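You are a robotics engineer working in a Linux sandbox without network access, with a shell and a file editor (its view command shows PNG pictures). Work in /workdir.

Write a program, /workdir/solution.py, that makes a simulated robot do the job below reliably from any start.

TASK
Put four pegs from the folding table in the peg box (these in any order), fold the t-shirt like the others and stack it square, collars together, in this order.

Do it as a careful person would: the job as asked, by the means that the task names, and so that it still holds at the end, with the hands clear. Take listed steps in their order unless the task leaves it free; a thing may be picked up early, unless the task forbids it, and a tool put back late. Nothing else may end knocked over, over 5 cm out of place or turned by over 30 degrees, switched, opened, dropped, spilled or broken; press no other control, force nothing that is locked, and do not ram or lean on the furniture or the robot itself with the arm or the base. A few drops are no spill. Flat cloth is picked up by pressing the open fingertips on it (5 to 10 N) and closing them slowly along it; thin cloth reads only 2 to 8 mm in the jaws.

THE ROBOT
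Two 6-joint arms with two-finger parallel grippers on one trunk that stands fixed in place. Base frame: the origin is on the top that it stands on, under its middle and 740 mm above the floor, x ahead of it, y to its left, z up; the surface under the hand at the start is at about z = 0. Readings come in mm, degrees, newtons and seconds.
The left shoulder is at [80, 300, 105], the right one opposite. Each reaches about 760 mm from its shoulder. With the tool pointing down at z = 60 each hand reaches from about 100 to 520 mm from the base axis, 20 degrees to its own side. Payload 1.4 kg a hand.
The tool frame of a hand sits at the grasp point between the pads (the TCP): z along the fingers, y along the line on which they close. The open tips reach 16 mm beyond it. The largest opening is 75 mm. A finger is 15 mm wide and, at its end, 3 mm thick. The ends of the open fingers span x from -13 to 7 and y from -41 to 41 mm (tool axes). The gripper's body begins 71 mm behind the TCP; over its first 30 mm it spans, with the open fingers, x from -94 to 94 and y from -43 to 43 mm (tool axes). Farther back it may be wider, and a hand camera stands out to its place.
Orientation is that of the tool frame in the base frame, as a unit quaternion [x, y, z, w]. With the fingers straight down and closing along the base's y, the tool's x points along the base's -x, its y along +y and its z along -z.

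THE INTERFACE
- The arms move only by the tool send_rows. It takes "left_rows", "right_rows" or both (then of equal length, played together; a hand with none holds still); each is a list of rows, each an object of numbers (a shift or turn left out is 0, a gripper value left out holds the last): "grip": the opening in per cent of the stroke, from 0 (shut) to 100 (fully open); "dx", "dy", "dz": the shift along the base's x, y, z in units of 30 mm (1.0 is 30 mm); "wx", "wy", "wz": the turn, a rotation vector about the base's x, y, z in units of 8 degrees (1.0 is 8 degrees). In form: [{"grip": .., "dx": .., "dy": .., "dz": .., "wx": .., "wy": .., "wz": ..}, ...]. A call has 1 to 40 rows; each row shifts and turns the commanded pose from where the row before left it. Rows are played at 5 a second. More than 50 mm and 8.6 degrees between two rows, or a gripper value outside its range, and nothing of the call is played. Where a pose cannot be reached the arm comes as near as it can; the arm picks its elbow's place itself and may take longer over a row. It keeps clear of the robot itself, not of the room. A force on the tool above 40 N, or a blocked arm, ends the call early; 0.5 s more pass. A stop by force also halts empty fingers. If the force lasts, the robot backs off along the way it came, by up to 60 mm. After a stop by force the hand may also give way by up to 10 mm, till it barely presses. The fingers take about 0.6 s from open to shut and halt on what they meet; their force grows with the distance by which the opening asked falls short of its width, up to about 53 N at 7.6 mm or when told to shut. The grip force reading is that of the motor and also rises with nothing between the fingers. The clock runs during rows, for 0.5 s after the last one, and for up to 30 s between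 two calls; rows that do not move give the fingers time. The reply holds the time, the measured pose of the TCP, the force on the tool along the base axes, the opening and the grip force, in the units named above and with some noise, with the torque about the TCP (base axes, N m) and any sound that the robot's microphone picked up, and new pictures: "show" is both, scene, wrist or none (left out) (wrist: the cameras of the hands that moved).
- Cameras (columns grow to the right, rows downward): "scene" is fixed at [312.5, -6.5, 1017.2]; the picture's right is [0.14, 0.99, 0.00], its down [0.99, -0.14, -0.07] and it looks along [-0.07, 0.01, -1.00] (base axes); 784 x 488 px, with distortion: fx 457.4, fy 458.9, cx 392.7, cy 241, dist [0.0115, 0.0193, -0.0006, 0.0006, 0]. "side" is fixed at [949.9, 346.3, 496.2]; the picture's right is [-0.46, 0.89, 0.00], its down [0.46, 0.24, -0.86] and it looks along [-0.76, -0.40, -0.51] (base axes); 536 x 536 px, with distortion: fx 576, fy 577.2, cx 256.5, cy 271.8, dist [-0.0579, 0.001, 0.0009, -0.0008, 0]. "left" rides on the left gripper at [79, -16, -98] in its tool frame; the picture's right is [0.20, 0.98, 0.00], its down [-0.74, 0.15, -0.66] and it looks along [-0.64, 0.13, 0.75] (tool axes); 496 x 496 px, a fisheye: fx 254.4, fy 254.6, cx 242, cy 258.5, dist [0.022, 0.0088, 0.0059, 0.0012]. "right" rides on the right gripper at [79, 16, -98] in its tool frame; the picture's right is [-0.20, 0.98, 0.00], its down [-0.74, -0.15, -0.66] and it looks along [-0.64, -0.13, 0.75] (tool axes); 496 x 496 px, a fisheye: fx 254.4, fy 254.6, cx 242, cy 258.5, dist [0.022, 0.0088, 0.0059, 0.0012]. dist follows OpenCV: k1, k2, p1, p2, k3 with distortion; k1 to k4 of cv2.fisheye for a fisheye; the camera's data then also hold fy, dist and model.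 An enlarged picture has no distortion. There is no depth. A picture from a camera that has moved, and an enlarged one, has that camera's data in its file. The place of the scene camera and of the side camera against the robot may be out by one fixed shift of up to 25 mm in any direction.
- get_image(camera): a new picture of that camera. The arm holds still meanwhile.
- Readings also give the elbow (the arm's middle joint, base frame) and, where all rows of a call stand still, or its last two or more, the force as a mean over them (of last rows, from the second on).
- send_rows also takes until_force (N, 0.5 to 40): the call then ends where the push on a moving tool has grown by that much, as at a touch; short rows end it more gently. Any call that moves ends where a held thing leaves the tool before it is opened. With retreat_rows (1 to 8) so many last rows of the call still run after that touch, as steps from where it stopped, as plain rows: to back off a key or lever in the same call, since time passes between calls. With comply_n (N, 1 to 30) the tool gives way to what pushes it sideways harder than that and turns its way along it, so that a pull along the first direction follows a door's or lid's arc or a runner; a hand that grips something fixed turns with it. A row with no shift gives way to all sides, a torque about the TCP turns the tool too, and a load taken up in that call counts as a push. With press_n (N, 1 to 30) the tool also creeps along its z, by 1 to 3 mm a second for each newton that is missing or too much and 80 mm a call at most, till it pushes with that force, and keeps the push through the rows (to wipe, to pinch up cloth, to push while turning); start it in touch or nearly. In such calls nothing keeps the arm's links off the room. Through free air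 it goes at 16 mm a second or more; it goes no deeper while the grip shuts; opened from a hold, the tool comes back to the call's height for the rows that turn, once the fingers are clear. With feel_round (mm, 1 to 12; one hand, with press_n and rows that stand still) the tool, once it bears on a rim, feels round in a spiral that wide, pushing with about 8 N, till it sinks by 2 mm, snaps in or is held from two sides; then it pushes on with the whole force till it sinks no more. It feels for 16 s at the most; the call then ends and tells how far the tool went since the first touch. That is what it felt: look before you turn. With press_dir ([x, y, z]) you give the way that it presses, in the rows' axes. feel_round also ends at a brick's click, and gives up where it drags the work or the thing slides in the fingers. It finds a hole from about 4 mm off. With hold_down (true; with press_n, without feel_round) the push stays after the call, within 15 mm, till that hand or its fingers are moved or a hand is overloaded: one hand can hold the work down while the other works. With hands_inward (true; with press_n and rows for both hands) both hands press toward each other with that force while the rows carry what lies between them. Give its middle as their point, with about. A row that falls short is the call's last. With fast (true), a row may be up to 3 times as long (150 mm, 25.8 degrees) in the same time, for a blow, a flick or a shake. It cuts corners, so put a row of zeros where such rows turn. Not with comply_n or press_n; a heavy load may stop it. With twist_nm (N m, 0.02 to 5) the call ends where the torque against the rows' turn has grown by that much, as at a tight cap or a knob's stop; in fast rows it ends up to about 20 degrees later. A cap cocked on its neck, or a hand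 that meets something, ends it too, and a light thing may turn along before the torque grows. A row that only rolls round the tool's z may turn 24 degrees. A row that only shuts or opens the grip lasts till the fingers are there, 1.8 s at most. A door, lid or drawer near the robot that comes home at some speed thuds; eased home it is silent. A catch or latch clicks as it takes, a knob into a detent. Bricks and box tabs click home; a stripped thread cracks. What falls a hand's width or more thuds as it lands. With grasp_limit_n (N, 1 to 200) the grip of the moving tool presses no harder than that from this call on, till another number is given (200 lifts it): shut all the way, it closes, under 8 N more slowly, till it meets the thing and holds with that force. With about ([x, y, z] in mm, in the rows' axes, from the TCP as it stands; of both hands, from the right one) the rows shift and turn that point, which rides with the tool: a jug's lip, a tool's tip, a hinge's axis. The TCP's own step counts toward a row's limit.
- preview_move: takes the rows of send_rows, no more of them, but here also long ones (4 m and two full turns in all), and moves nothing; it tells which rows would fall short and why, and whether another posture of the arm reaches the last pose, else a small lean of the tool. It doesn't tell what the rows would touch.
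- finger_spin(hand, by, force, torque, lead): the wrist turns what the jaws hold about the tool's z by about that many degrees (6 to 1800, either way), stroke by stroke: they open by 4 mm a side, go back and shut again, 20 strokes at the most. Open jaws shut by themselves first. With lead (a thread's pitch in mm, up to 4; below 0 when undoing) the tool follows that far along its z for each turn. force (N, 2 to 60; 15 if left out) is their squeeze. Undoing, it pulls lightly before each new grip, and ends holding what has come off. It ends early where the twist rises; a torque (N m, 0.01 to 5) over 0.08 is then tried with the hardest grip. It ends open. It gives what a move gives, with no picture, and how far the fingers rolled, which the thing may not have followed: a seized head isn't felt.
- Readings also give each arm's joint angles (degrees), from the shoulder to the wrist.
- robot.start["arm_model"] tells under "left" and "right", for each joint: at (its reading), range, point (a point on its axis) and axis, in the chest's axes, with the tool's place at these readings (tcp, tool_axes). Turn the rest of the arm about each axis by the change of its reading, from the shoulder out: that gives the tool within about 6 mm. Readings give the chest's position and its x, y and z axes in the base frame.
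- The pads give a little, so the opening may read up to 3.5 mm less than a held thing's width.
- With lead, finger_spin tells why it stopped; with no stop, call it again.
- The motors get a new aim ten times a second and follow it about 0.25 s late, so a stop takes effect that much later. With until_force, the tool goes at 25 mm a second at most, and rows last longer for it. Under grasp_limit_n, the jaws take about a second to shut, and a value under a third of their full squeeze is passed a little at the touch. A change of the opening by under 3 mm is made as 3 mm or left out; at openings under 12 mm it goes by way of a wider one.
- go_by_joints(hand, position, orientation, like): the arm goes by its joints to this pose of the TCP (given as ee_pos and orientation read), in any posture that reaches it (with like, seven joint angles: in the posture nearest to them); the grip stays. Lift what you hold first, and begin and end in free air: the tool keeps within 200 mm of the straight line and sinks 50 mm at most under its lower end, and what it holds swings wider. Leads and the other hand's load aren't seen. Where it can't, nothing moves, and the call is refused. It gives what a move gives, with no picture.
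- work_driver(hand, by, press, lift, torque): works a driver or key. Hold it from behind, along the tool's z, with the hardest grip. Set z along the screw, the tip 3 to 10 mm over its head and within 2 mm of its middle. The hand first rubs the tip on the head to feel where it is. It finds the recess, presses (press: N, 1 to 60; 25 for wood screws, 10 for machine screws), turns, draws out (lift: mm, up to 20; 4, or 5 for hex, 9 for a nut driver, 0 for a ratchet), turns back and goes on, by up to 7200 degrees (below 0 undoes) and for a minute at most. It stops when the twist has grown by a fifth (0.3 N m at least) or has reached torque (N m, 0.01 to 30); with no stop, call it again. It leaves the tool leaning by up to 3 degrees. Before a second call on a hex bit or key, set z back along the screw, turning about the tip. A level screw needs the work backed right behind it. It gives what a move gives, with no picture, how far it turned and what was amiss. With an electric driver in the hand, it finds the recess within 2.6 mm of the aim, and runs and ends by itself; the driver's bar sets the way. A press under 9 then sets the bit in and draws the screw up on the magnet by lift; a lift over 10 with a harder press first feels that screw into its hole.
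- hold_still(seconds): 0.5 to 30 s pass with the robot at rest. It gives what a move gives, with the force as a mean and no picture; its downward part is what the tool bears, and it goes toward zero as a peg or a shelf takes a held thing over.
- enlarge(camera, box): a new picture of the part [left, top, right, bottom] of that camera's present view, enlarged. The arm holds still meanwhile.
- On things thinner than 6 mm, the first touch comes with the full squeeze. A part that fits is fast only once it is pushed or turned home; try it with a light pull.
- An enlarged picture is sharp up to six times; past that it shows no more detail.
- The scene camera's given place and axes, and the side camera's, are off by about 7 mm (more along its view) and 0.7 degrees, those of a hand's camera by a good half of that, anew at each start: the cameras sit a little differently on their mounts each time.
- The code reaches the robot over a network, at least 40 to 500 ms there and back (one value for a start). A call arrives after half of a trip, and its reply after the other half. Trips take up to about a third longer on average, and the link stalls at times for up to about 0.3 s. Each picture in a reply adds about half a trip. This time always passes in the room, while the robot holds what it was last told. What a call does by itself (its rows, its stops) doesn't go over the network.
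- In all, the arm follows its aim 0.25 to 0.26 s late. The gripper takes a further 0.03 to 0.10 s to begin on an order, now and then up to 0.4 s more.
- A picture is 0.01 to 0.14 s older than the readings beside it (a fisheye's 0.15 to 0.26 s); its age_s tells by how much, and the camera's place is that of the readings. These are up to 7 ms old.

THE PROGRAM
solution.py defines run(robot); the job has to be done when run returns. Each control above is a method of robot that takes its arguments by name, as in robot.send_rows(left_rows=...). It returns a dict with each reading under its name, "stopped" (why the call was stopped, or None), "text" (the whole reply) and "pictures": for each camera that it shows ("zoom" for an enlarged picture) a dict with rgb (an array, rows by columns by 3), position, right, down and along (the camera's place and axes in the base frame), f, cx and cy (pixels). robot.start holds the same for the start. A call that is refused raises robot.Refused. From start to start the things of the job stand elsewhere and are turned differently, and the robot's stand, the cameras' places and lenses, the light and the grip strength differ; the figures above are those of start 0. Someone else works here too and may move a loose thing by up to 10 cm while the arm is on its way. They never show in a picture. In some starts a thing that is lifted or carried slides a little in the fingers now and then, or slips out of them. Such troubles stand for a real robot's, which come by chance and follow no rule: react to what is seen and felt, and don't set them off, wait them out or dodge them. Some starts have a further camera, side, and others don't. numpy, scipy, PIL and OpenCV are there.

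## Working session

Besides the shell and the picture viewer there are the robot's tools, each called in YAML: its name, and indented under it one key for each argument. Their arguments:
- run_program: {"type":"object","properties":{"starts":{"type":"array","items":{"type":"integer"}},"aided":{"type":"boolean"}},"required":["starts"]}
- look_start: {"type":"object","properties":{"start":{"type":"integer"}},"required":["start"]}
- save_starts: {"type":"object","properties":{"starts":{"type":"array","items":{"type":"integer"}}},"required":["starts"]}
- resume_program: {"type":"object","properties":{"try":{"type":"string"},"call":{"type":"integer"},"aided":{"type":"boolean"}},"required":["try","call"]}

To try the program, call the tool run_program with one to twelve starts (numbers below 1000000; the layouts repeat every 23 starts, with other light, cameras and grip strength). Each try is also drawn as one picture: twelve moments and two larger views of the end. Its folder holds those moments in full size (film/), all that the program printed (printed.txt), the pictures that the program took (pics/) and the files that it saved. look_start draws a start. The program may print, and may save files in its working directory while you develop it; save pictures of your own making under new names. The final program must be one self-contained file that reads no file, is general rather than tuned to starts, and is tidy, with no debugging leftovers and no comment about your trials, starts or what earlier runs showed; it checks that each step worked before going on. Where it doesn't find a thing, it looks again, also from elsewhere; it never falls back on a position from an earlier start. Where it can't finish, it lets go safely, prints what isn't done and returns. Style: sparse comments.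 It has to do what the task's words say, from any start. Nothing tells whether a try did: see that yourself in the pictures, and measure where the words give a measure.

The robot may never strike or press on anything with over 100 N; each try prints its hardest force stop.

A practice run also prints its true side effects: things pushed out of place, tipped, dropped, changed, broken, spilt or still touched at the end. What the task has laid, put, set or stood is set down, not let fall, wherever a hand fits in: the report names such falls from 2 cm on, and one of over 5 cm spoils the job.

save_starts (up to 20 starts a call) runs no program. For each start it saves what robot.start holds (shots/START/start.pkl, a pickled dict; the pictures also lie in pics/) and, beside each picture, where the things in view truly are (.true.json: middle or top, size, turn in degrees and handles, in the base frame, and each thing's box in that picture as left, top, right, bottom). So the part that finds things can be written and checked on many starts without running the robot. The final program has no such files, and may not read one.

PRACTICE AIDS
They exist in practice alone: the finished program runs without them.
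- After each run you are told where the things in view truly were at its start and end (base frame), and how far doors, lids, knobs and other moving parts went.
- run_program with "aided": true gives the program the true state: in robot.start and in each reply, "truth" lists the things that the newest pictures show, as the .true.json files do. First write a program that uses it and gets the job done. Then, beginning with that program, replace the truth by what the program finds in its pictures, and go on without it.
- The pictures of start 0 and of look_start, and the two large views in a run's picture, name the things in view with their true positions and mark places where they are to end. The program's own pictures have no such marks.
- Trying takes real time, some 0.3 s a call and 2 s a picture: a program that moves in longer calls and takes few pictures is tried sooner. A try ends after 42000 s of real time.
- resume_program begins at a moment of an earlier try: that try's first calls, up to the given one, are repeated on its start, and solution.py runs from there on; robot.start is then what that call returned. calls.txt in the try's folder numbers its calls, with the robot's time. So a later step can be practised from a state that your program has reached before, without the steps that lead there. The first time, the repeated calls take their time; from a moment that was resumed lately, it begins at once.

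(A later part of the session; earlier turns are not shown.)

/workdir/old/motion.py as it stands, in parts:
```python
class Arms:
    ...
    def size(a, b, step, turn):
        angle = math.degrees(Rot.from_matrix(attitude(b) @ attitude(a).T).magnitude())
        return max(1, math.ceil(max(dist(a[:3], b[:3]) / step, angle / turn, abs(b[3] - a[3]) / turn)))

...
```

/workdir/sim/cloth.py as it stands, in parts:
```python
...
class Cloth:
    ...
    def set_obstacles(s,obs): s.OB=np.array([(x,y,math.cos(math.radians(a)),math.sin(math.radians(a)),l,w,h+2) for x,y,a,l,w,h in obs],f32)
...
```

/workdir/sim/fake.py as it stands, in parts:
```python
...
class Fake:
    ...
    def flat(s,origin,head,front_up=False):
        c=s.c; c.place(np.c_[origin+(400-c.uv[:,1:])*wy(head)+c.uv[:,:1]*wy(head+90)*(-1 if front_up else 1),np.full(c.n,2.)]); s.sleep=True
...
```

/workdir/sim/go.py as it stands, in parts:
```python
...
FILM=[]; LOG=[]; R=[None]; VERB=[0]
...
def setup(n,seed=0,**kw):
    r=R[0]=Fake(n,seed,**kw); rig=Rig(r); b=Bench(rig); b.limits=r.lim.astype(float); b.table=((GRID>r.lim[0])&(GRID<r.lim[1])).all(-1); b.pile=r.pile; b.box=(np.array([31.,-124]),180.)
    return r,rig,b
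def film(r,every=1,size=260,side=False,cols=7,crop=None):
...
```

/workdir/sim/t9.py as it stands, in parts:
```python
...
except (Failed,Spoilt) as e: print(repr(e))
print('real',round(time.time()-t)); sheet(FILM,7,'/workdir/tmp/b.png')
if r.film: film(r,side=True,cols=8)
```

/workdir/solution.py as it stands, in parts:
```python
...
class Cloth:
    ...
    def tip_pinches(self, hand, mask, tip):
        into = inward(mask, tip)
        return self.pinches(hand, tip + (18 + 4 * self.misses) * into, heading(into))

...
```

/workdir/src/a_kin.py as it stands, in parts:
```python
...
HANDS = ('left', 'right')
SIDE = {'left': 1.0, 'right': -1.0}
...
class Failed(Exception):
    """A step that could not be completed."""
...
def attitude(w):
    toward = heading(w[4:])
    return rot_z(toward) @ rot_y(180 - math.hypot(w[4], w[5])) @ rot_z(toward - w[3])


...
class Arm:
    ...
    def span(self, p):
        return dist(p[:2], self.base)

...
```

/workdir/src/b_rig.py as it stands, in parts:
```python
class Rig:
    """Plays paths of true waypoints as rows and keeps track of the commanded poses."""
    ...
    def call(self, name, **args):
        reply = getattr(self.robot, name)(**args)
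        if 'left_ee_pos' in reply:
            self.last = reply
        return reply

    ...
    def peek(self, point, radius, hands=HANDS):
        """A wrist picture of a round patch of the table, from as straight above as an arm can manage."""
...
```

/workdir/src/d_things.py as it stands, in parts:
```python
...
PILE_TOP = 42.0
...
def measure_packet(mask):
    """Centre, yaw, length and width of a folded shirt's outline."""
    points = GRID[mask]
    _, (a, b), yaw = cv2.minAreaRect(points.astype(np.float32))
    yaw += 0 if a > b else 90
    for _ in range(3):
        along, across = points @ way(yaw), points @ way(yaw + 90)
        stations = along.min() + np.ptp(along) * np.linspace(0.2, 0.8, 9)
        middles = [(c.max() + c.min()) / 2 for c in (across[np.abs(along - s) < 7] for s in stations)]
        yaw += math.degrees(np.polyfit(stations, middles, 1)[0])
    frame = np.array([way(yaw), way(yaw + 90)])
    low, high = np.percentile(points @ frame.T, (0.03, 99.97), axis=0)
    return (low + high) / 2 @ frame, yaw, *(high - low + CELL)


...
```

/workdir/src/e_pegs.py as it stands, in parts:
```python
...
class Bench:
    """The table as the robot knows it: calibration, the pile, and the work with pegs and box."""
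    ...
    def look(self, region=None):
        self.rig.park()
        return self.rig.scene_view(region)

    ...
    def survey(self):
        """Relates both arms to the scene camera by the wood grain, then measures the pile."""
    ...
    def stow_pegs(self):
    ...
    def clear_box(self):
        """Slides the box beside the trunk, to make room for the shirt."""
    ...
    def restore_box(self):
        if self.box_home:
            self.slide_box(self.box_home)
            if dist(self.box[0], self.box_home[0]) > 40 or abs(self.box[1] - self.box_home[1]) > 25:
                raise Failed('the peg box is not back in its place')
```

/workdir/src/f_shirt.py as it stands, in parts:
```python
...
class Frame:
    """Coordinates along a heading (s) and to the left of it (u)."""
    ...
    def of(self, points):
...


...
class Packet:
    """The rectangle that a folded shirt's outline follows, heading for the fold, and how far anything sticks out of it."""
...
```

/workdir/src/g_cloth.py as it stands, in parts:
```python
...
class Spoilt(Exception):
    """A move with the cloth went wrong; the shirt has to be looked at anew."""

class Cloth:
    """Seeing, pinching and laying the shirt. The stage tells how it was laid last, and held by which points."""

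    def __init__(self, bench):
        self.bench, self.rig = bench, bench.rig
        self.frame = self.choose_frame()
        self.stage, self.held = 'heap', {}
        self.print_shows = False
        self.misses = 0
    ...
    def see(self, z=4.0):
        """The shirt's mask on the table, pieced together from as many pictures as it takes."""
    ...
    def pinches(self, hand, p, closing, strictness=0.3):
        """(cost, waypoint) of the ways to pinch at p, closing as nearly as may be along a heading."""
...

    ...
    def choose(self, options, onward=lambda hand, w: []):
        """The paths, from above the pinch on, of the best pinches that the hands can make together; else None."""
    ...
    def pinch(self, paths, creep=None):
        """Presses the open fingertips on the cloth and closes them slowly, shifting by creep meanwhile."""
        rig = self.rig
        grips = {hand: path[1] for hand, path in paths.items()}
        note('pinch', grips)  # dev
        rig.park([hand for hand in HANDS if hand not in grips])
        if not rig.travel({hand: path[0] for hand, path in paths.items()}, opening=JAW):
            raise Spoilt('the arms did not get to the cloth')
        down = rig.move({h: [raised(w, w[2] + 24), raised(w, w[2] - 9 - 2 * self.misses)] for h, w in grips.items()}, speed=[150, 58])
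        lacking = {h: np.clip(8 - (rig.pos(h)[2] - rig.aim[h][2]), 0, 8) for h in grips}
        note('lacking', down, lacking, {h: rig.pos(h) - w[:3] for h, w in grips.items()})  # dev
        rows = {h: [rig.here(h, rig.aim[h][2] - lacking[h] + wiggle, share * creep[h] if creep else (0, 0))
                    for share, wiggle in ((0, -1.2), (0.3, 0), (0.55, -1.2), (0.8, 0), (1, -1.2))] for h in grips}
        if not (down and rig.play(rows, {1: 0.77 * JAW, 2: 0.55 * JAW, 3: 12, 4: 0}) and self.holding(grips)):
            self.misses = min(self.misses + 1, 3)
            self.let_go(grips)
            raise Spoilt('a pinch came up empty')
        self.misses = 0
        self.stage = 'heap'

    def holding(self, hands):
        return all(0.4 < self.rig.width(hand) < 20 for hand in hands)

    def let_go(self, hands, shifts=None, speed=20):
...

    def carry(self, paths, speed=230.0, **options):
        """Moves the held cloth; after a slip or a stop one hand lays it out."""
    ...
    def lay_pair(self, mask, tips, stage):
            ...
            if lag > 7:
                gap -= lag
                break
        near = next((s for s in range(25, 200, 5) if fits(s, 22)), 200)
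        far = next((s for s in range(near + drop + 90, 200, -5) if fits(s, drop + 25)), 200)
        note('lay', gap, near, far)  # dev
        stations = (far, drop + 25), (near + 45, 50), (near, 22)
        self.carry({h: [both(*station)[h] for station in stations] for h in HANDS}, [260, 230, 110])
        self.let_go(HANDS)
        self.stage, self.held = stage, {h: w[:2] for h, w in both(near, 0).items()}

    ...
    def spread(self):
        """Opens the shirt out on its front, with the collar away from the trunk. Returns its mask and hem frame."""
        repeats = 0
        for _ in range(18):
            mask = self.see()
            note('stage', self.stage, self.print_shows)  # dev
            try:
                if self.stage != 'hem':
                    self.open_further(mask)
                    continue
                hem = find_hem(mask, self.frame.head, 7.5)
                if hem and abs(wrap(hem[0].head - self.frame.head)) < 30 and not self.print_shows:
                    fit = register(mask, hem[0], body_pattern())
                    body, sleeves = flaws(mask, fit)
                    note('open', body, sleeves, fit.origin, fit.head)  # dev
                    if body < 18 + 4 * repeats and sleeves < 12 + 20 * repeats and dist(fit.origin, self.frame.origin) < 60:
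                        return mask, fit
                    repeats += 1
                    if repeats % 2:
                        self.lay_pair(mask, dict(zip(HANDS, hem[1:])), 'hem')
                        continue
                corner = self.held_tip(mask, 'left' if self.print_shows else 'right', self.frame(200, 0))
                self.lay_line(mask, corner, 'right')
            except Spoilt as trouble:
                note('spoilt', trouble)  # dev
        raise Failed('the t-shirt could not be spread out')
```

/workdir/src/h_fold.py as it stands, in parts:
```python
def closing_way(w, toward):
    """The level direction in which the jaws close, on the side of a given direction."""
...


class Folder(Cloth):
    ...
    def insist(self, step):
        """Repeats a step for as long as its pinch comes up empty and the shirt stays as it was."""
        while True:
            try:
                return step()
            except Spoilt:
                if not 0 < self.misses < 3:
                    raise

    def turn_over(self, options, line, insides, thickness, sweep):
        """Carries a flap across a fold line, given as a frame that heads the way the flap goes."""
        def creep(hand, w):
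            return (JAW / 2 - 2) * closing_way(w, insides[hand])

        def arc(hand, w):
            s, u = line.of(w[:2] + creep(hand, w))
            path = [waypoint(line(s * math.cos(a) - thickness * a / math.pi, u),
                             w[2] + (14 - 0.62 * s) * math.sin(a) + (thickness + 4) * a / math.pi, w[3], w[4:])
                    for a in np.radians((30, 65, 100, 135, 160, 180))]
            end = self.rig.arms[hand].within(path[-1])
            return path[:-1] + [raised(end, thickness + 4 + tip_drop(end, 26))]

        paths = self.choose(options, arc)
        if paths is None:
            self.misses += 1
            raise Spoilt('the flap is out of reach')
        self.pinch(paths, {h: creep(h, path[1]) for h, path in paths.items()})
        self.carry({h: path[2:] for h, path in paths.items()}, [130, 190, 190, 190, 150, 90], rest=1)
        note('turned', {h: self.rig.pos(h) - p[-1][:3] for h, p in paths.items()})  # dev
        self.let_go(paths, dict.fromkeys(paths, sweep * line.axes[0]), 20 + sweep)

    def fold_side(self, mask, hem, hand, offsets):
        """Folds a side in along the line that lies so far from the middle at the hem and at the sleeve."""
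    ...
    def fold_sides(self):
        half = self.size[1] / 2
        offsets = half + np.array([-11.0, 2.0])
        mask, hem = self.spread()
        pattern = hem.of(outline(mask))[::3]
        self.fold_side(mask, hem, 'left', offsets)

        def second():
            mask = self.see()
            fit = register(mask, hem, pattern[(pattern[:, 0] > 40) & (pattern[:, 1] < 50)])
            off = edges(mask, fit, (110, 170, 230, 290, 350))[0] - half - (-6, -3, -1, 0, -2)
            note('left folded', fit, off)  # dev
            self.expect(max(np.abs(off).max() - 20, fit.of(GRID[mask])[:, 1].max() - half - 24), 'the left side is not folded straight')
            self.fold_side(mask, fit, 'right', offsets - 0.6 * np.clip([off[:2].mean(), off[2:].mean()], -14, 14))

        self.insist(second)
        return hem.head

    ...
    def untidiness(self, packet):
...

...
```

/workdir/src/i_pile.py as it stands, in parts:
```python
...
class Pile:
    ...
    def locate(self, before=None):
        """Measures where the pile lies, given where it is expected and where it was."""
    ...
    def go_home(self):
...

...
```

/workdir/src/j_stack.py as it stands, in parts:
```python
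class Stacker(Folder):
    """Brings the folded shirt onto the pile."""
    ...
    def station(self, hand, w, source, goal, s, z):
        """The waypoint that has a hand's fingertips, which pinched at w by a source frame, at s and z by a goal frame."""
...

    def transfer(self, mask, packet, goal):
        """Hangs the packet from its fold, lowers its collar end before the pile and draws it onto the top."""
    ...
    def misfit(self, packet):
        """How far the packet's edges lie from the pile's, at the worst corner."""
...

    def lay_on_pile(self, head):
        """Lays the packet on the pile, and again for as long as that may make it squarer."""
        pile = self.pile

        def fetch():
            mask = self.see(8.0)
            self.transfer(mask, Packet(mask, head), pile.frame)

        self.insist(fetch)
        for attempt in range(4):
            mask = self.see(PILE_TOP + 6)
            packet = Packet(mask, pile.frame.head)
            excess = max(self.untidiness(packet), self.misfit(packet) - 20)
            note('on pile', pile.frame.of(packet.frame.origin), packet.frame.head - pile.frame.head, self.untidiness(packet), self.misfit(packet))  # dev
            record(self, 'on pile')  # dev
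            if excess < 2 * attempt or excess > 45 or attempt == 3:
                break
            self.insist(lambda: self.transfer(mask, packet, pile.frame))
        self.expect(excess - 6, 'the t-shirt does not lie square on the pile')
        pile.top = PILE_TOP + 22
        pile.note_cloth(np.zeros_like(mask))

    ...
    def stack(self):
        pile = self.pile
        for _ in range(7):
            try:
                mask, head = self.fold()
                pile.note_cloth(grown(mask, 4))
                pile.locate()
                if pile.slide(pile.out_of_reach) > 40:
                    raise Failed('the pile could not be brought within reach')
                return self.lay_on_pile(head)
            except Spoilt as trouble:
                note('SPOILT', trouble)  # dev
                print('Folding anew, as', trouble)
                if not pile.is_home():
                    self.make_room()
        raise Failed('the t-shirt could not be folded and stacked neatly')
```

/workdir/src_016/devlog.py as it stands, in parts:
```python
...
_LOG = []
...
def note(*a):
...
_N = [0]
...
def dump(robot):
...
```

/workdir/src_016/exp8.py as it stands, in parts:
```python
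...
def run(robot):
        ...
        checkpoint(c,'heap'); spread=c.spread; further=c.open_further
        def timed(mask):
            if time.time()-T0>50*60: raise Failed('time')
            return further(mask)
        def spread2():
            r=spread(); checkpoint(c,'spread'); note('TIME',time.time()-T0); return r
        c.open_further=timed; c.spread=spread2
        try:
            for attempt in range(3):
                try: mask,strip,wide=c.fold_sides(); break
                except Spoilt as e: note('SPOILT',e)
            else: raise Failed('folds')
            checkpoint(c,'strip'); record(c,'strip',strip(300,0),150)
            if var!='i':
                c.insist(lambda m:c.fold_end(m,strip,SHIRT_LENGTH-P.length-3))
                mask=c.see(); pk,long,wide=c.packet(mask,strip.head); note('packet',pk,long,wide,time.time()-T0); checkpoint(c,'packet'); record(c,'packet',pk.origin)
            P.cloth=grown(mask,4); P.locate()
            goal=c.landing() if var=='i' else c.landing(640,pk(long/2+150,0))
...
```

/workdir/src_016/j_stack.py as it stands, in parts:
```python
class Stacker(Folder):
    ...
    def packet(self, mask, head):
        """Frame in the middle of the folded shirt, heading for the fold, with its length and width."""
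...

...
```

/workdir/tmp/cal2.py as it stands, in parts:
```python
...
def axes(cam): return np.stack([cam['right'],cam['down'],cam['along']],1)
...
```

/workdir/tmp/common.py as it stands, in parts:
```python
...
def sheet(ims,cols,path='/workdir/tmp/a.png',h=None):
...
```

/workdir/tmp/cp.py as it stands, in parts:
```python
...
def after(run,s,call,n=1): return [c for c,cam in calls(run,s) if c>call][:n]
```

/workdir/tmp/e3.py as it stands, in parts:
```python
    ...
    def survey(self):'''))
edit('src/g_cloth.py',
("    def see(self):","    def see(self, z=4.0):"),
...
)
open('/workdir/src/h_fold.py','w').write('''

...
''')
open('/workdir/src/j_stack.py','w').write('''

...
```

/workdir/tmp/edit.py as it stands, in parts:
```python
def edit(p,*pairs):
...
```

```bash
cd /workdir/tmp && cat > e4.py <<'E'
from edit import edit
edit('src/g_cloth.py',
("class Cloth:",'''class Missed(Spoilt):
    """The cloth was not taken hold of, and lies as it did."""


class Cloth:'''),
("""            self.misses = min(self.misses + 1, 3)
            self.let_go(grips)
            raise Spoilt('a pinch came up empty')
""","""            self.let_go(grips)
            self.miss('a pinch came up empty')
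"""),
("    def holding(self",'''    def miss(self, why):
        self.misses = min(self.misses + 1, 3)
        raise Missed(why)

    def holding(self'''),
("            raise Spoilt('the arms did not get to the cloth')","            self.miss('the arms did not get to the cloth')"))
edit('src/h_fold.py',
(("        while True:\n            try:\n                return step()","    def turn_over"),'''        for _ in range(3):
            with contextlib.suppress(Missed):
                return step()
        raise Spoilt('the cloth could not be pinched')

'''),
("            self.misses += 1\n            raise Spoilt('the flap is out of reach')","            self.miss('the flap is out of reach')"),
("        self.fold_side(mask, hem, 'left', offsets)\n","        self.insist(lambda: self.fold_side(mask, hem, 'left', offsets))\n"))
edit('src/j_stack.py',
("            self.misses += 1\n            raise Spoilt('the pile is out of reach')","            self.miss('the pile is out of reach')"),
("                print('Folding anew, as', trouble)\n",""),
("            except Spoilt as trouble:\n                note('SPOILT', trouble)  # dev\n","            except Spoilt:\n                note('SPOILT', repr(__import__('sys').exc_info()[1]))  # dev\n"))
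open('/workdir/src/devlog.py','a').write('''
def truth_now():
    T={}
    for e in _LOG[::-1]:
        if e[0] in('get_image','enlarge'):
            for t in e[2].get('truth') or []: T.setdefault(t['name'],t)
            break
    return T
def record(c,tag,p=None,radius=150):
    if p is not None: c.rig.peek(np.array(p,float),radius)
    note('TRUTH',tag,_N[0],[(n[:10],t['centre'],t.get('yaw')) for n,t in truth_now().items() if 'shirt' in n])
def snap(c):
    if 'side' in c.rig.robot.start['pictures']: c.rig.call('get_image',camera='side')
def checkpoint(c,tag):
    B=c.bench; rig=c.rig
    _LOG.append(('state',dict(tag=tag,call=_N[0],errors={h:rig.arms[h].errors for h in HANDS},scene_error=rig.scene_error,homes=rig.homes,limits=B.limits,pile=B.pile,box=B.box,box_home=B.box_home,
        home=(c.pile.home.origin,c.pile.home.head),frame=(c.frame.origin,c.frame.head),stage=c.stage,held=c.held,aim=dict(rig.aim),sent=dict(rig.sent)),{}))
    note('CHECKPOINT',tag,_N[0],round(time.time()-_T0[0]))
_T0=[time.time()]
def _wrap(cls,name,after=None,before=None):
    f=getattr(cls,name)
    def g(self,*a,**k):
        if before: before(self)
        r=f(self,*a,**k)
        if after: after(self,r)
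        return r
    setattr(cls,name,g)
def _limit(minutes):
    def check(c):
        if time.time()-_T0[0]>minutes*60: raise Failed('time')
    return check
_wrap(Cloth,'spread',lambda c,r:checkpoint(c,'spread'))
_wrap(Folder,'fold_sides',lambda c,r:checkpoint(c,'strip'))
_wrap(Folder,'fold',lambda c,r:(checkpoint(c,'packet'),record(c,'packet')))
_wrap(Stacker,'lay_on_pile',lambda c,r:checkpoint(c,'stacked'),lambda c:checkpoint(c,'slid'))
_wrap(Pile,'locate',lambda P,r:note('TRUTH pile',P.frame,[(n[7],t['centre'],t['yaw']-90) for n,t in truth_now().items() if 'folded' in n]))
''')
open('/workdir/src/exp10.py','w').write('''
def one_handed(c):
    P=c.pile; rig=c.rig; mask=c.see(PILE_TOP+6); pk=Packet(mask,P.frame.head); long=pk.size[0]; goal=P.frame; half=P.length/2
    def creep(w): return 14*closing_way(w,-pk.frame.axes[0])
    def course(hand,w):
        held=w+np.r_[creep(w)+8*attitude(w)[:2,2],0,0,0,0]; s=pk.frame.of(held[:2])[0]
        return [c.station(hand,held,pk.frame,*st) for st in [(pk.frame,s,90),(pk.frame,s-30,200),(pk.frame,s-90,long+80),(goal,-half-20,PILE_TOP+long),(goal,-half-15,PILE_TOP+long-40),(goal,-10,PILE_TOP+90),(goal,s-25,PILE_TOP+30),(goal,s,PILE_TOP+10)]]
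    p=pk.frame(long/2-16,0); hand=min(HANDS,key=lambda h:rig.arms[h].span(p))
    paths=c.choose({hand:c.pinches(hand,p,pk.frame.head,1.2)},course)
    if paths is None: return note('ONE none')
    c.pinch(paths,{hand:creep(paths[hand][1])}); c.carry({hand:paths[hand][2:6]},[130,200,220,200]); snap(c)
    c.carry({hand:paths[hand][6:]},[120,170,150,90],rest=1); c.let_go(paths,{hand:9*goal.axes[0]})
    pk=Packet(c.see(PILE_TOP+6),goal.head); note('ONE',goal.of(pk.frame.origin),pk.frame.head-goal.head,c.untidiness(pk),c.misfit(pk)); record(c,'one',goal.origin)
_wrap(Cloth,'open_further',before=_limit(62))
def run(robot):
    _T0[0]=time.time()
    try:
        rig=Rig(robot); B=Bench(rig); B.survey()
        try: B.stow_pegs(); B.clear_box()
        except Failed as e: note('FAILED',e); print(e)
        c=Stacker(B); P=c.pile; checkpoint(c,'heap'); ok=True
        try: c.stack()
        except Failed as e: note('FAILED',e); print(e); ok=False
        try: P.go_home()
        except Failed as e: note('FAILED',e); print(e)
        if ok:
            B.restore_box(); record(c,'final',P.frame.origin); checkpoint(c,'final')
            if P.home.origin[0]<620 and time.time()-_T0[0]<65*60: one_handed(c)
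        B.look(); note('END',time.time()-_T0[0])
    except Exception as e:
        import traceback; note(traceback.format_exc()); print(repr(e)[:100])
    finally: dump(robot)
''')
E
python3 e4.py; cd ../sim && cat > t15.py <<'E'
from go import *
VERB[0]=1
def snap(c): pass
def record(*a): pass
n=int(sys.argv[1]); r,rig,b=setup(n,1,heap='none'); t=time.time(); c=Stacker(b); P=c.pile
r.flat(c.frame(425,0),c.frame.head+180,front_up=True); c.stage='sleeves'; c.held={'left':c.frame(25,200),'right':c.frame(25,-200)}
def slide(ex):
    goal=Frame((450,190),-25) if ex==P.out_of_reach else P.home
    r.pile=(goal.origin,goal.head+180,219.,181.); m=r.lim.mean(0); d=(r.lim[1]-r.lim[0])/2; r.c.set_obstacles([(*m,0,*d,0),(*r.pile[0],r.pile[1],110,91,42)]); P.frame=goal; P.locate(); r.rec=25; return -1
P.slide=slide
try: c.stack()
except (Failed,Spoilt) as e: print(repr(e))
print('real',round(time.time()-t)); sheet(FILM,7,'/workdir/tmp/b.png')
if r.film: film(r,side=True,cols=8)
E
timeout 560 python3 t15.py 0 2>&1 | grep -v "^try" | cut -c1-200 | head -70
```

```text
frame [132, -10] 0 1.5
stage sleeves False
hem [3.5, [554, -8], -179.2, 304.0]
lay 262.0 25 525
stage hem False
hem [18.9, [165, -4], -0.4, 264.0]
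stage line False
lay 424.8 95 530
stage diagonal False
hem [20.1, [361, -166], -237.5, 320.1]
lay 430.4 90 525
stage sleeves False
hem [13.0, [528, -26], -183.2, 288.4]
stage line False
lay 393.7 85 520
stage diagonal False
hem [17.7, [352, 71], -151.8, 338.2]
lay 320.5 25 460
stage sleeves False
hem [20.6, [452, 91], -142.7, 264.0]
stage line False
lay 410.1 25 460
stage diagonal False
hem [17.0, [291, -82], -211.5, 272.0]
lay 296.0 25 460
stage sleeves False
hem [12.6, [130, -1], 4.3, 318.9]
stage line False
lay 444.9 80 515
stage diagonal False
hem [17.2, [362, 124], -122.3, 284.1]
lay 391.3 70 505
stage sleeves False
hem [16.3, [495, 2], -180.4, 296.0]
stage line False
lay 359.4 25 460
stage diagonal False
hem [14.9, [318, -144], -246.4, 309.9]
lay 377.6 45 480
stage sleeves False
hem [11.8, [172, 20], 0.7, 308.0]
stage line False
lay 381.0 60 495
Failed('the t-shirt could not be spread out')
real 123
```

View /workdir/tmp/b.png

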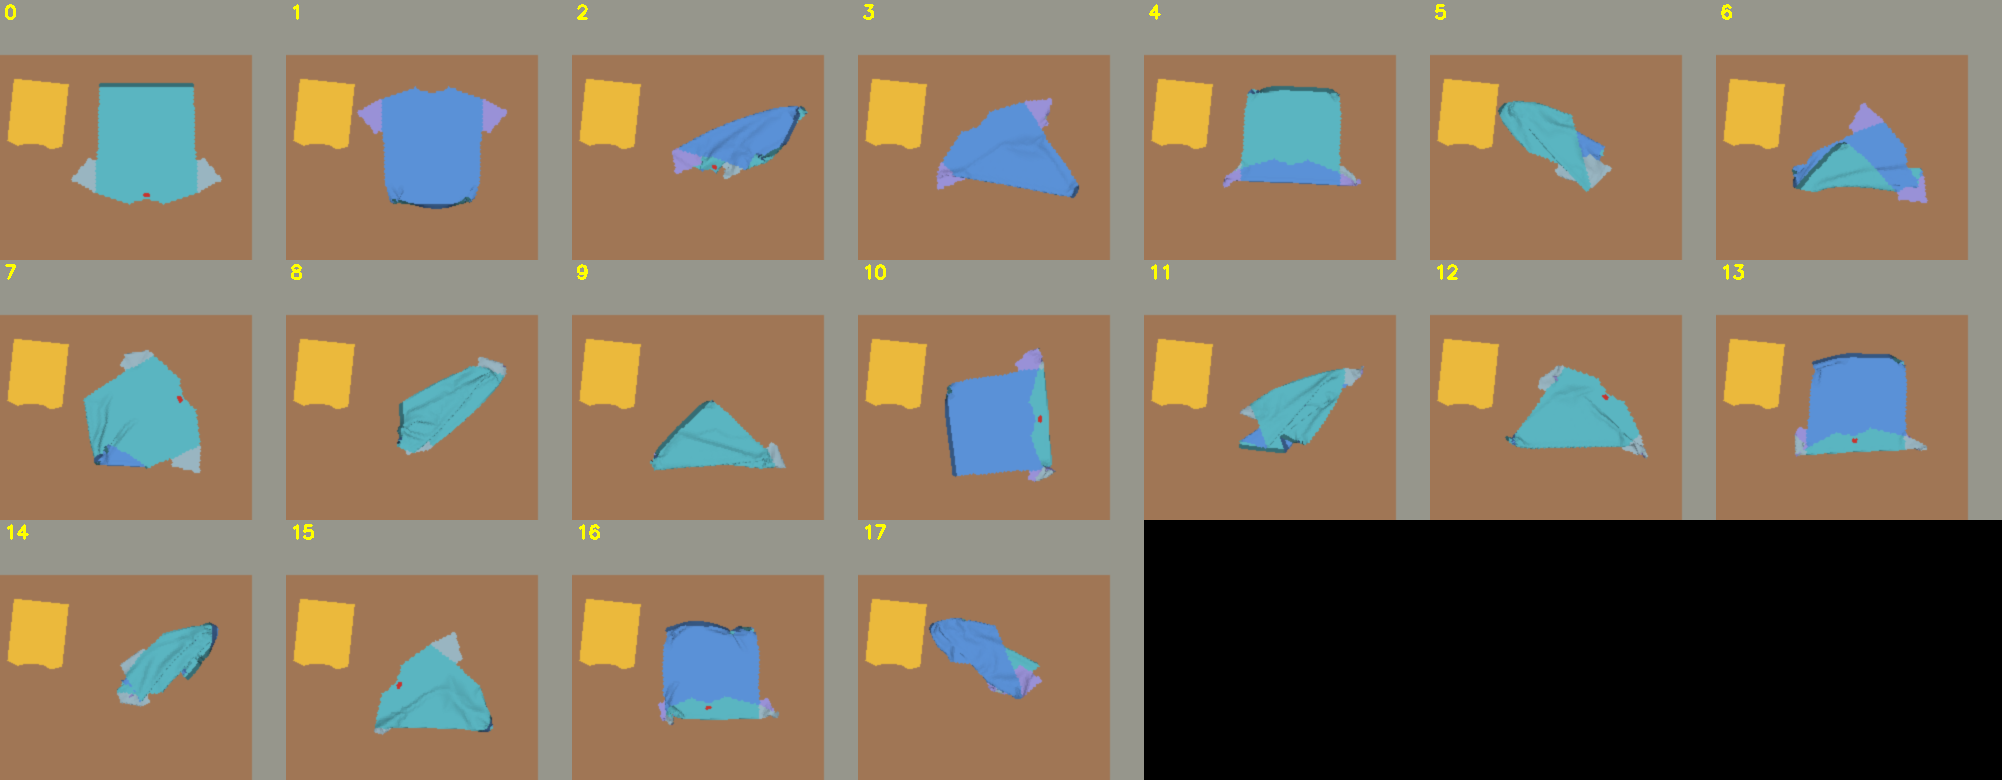

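```bash
cd /workdir/tmp && cat > e5.py <<'E'
from edit import edit
edit('src/g_cloth.py',
("        self.let_go(HANDS)\n","        self.let_go(HANDS, {h: 14 * SIDE[h] * frame.axes[1] for h in HANDS}, 34)\n"))
E
python3 e5.py; cd ../sim && sed -i "s/^r.flat.*/r.flat(c.frame(-10,0),c.frame.head); c.stage='hem'; c.held={'left':c.frame(25,140),'right':c.frame(25,-140)}/" t15.py && timeout 560 python3 t15.py 0 2>&1 | grep -v "^try" | cut -c1-200 | head -50
```

```text
frame [132, -10] 0 1.5
stage hem False
hem [3.1, [124, -12], 0.8, 304.0]
open 6.2 -10.5 [88, -14] 1.5
turned {'left': [-2, 0, 0], 'right': [2, 0, 0]}
left folded [[88, -14], 1.5] [-1, -4, -5, -4, -2]
expect the left side is not folded straight -14.5
turned {'right': [-2, -1, 0], 'left': [2, 1, 0]}
strip [[518, -7], 0.5] 397.8 [85, 85, 88, 88, 91] [-83, -85, -88, -88, -91]
expect the sides are not folded straight -12.8
turned {'left': [0, 0, 0], 'right': [0, 0, 0]}
packet [[170, -11], 0.1] [222, 212] 3.0 0.9 [-1, -4, 5]
expect the collar is not folded over straight -3.0
pile at [454, 347] 174.0 220.1 183.8 [[452, 347], -6.0]
pile at [451, 190] 155.0 219.9 183.4 [[450, 190], -25]
packet [[170, -11], 0.1] [222, 212] 3.0 0.9 [-1, -4, 5]
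Traceback (most recent call last):
  File "/workdir/sim/t15.py", line 11, in <module>
    try: c.stack()
         ~~~~~~~^^
  File "/workdir/src/j_stack.py", line 106, in stack
    return self.lay_on_pile(head)
           ~~~~~~~~~~~~~~~~^^^^^^
  File "/workdir/src/j_stack.py", line 64, in lay_on_pile
    self.insist(fetch)
    ~~~~~~~~~~~^^^^^^^
  File "/workdir/src/h_fold.py", line 28, in insist
    return step()
  File "/workdir/src/j_stack.py", line 62, in fetch
    self.transfer(mask, Packet(mask, head), pile.frame)
    ~~~~~~~~~~~~~^^^^^^^^^^^^^^^^^^^^^^^^^^^^^^^^^^^^^^
  File "/workdir/src/j_stack.py", line 46, in transfer
    snap(self)  # dev
    ^^^^
NameError: name 'snap' is not defined
```

View /workdir/tmp/b.png

```text
The path /workdir/tmp/b.png does not exist. Please provide a valid path.
```

```bash
cd /workdir/sim && sed -i "s/^def snap(c): pass/import go; go.snap=lambda c:None/; s/^def record(\*a): pass/go.record=lambda *a:None/" t15.py && timeout 560 python3 t15.py 0 2>&1 | grep -v "^try" | cut -c1-200 | tail -n +15 | head -40
```

```text
pile at [451, 190] 155.0 219.9 183.4 [[450, 190], -25]
packet [[170, -11], 0.1] [222, 212] 3.0 0.9 [-1, -4, 5]
laid {'left': [-3, -7, 0], 'right': [3, 7, 0]}
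packet [[440, 194], -23.9] [213, 209] 3.8 0.9 [-2, -4, 6]
on pile [-12, -1] 1.1 4.2 17.1
laid {'left': [0, 0, 0], 'right': [0, 0, 0]}
packet [[439, 200], -25.2] [221, 215] 2.7 0.9 [-1, -6, 7]
on pile [-15, 4] -0.2 9.8 21.4
laid {'left': [0, 0, 0], 'right': [0, 0, 0]}
packet [[439, 199], -25.2] [222, 215] 3.1 0.9 [-4, -5, 8]
on pile [-15, 3] -0.2 10.1 20.4
laid {'left': [0, 0, 0], 'right': [0, 0, 0]}
packet [[441, 201], -24.6] [227, 212] 6.8 0.9 [-5, -1, 8]
on pile [-14, 5] 0.3 6.9 21.5
expect the t-shirt does not lie square on the pile 0.9
SPOILT Spoilt('the t-shirt does not lie square on the pile')
pile at [451, 190] 155.0 219.9 183.4 [[451, 190], -25.0]
pile at [454, 347] 174.0 220.1 183.8 [[452, 347], -6.0]
stage heap False
lobe [338, 74] 4.6
stage rough False
stage line False
lay 447.4 100 535
stage diagonal False
hem [19.6, [372, 144], -103.5, 308.5]
lay 410.5 55 490
stage sleeves False
hem [7.8, [502, -28], -180.0, 300.0]
lay 259.8 25 525
stage hem False
hem [11.3, [158, -6], 3.1, 296.4]
stage line False
lay 449.3 95 530
stage diagonal False
hem [15.7, [373, -169], -246.3, 303.6]
lay 404.0 90 525
stage sleeves False
hem [11.2, [395, 134], -99.4, 318.3]
stage line False
lay 451.1 100 535
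```

View /workdir/tmp/b.png

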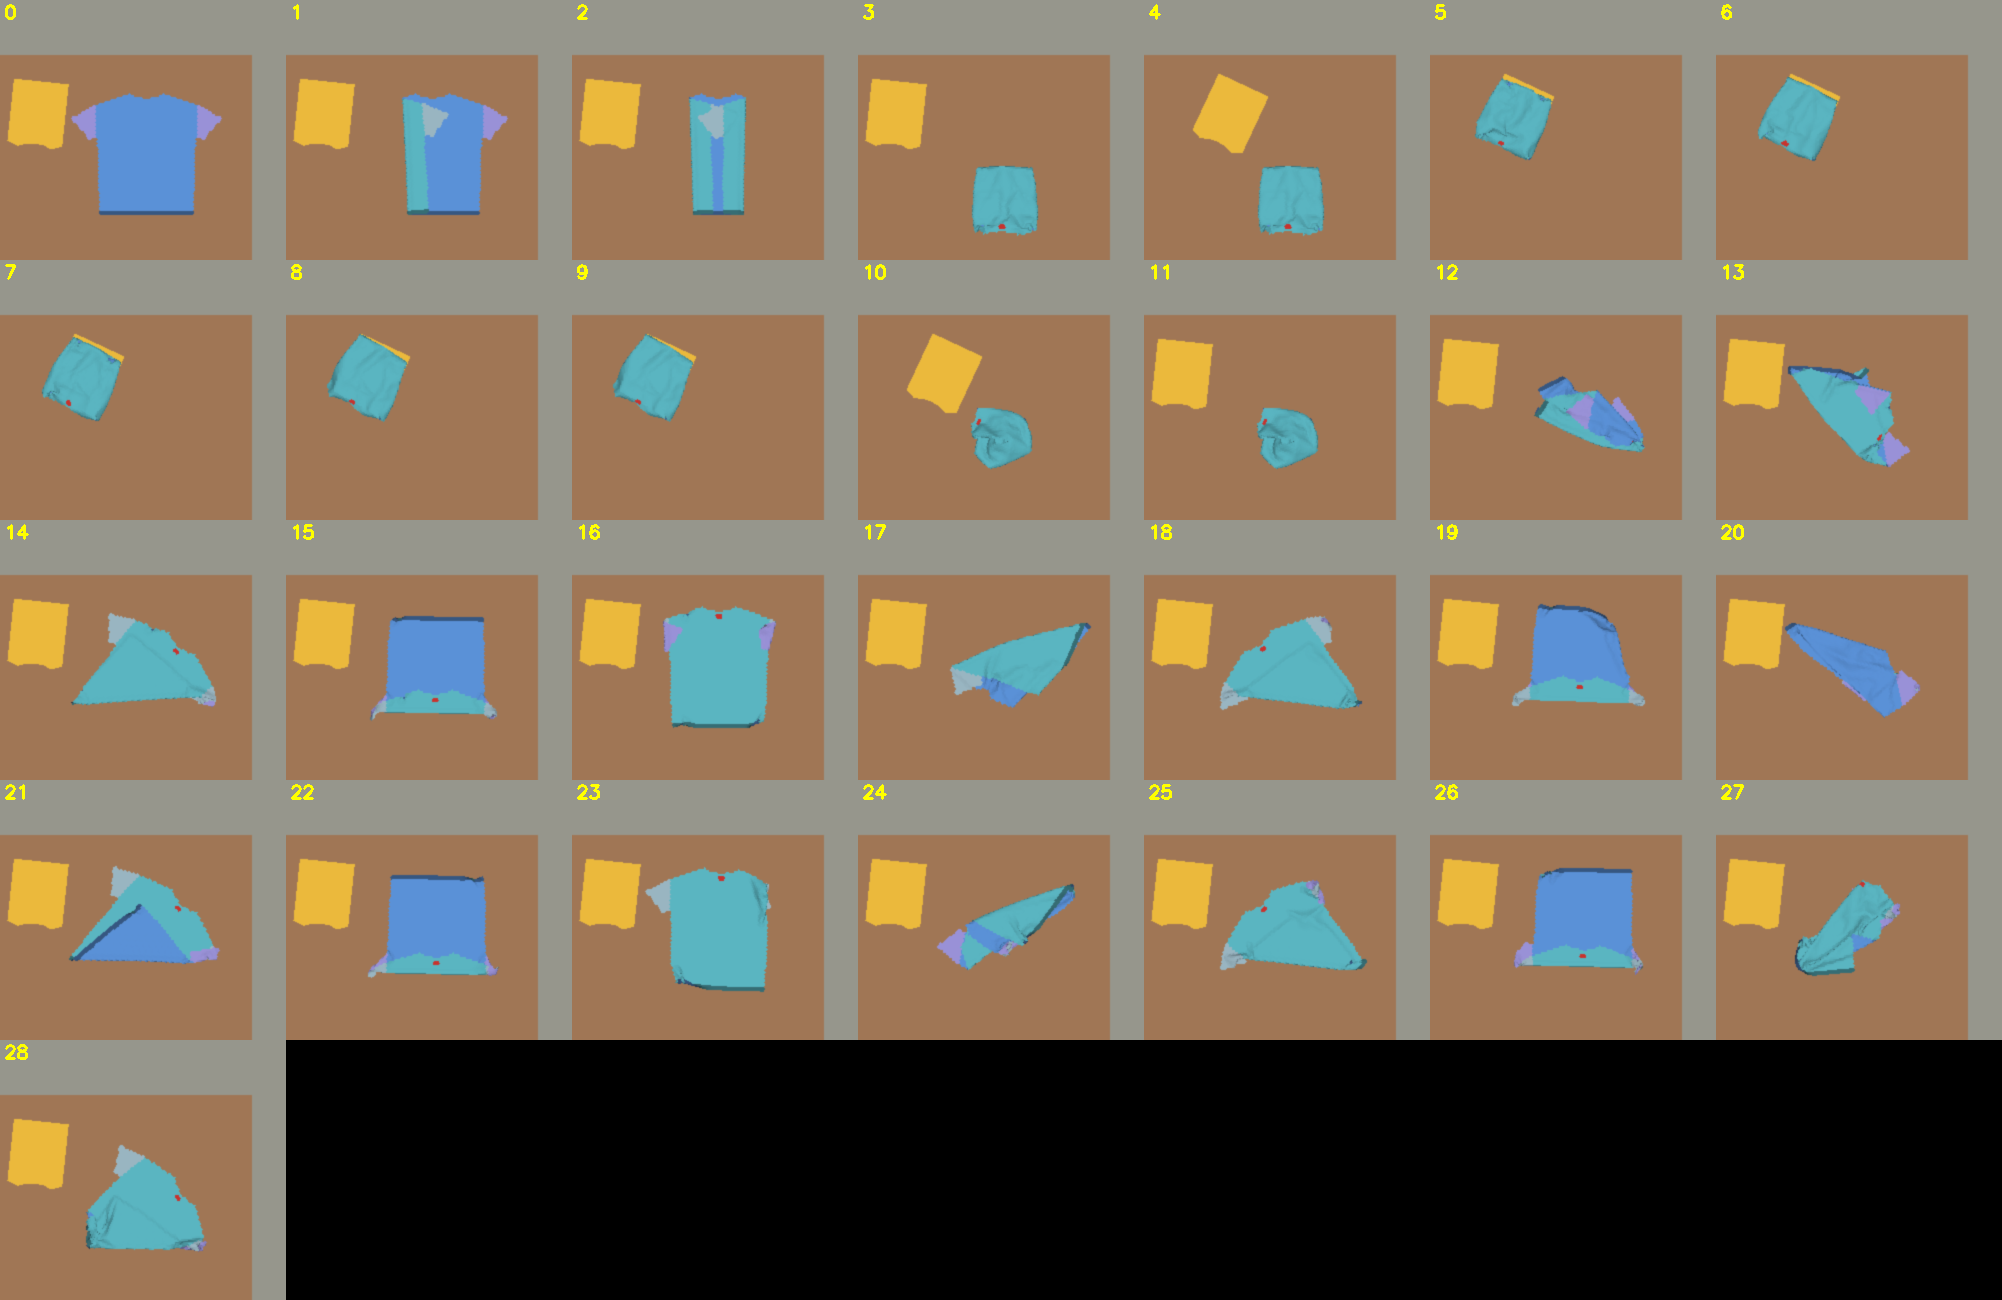

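```bash
cd /workdir/tmp && cat > e6.py <<'E'
from edit import edit
edit('src/j_stack.py',
("        pile = self.pile\n\n        def fetch():","        pile, lead = self.pile, np.array([8.0, 0.0])\n\n        def fetch():"),
("Packet(mask, head), pile.frame)","Packet(mask, head), Frame(pile.frame(lead), pile.frame.head))"),
("            self.insist(lambda: self.transfer(mask, packet, pile.frame))\n","""            lead -= 0.7 * np.clip(pile.frame.of(packet.frame.origin), -18, 18)
            self.insist(lambda: self.transfer(mask, packet, Frame(pile.frame(lead), pile.frame.head)))
"""),
("for attempt in range(4):\n            mask = self.see(PILE","for attempt in range(3):\n            mask = self.see(PILE"),
("or attempt == 3","or attempt == 2"))
edit('src/exp10.py',
("checkpoint(c,'heap'); ok=True","checkpoint(c,'heap'); ok=True; c.patience=0"),
("def run(robot):","""_hp=Cloth.hem_pinches; _uses=[0]
def _hem(self,hand,mask,corner,other):
    _uses[0]+=1; note('HEMPINCH',_uses[0])
    return _hp(self,hand,mask,corner,other) if _uses[0]<=4 else self.tip_pinches(hand,mask,corner)
Cloth.hem_pinches=_hem
def run(robot):"""),("_limit(62)","_limit(55)"))
E
python3 e6.py; cd .. && ./build.sh exp10 && python3 -m pyflakes solution.py 2>/dev/null | head
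```

```text
2063 solution.py
```

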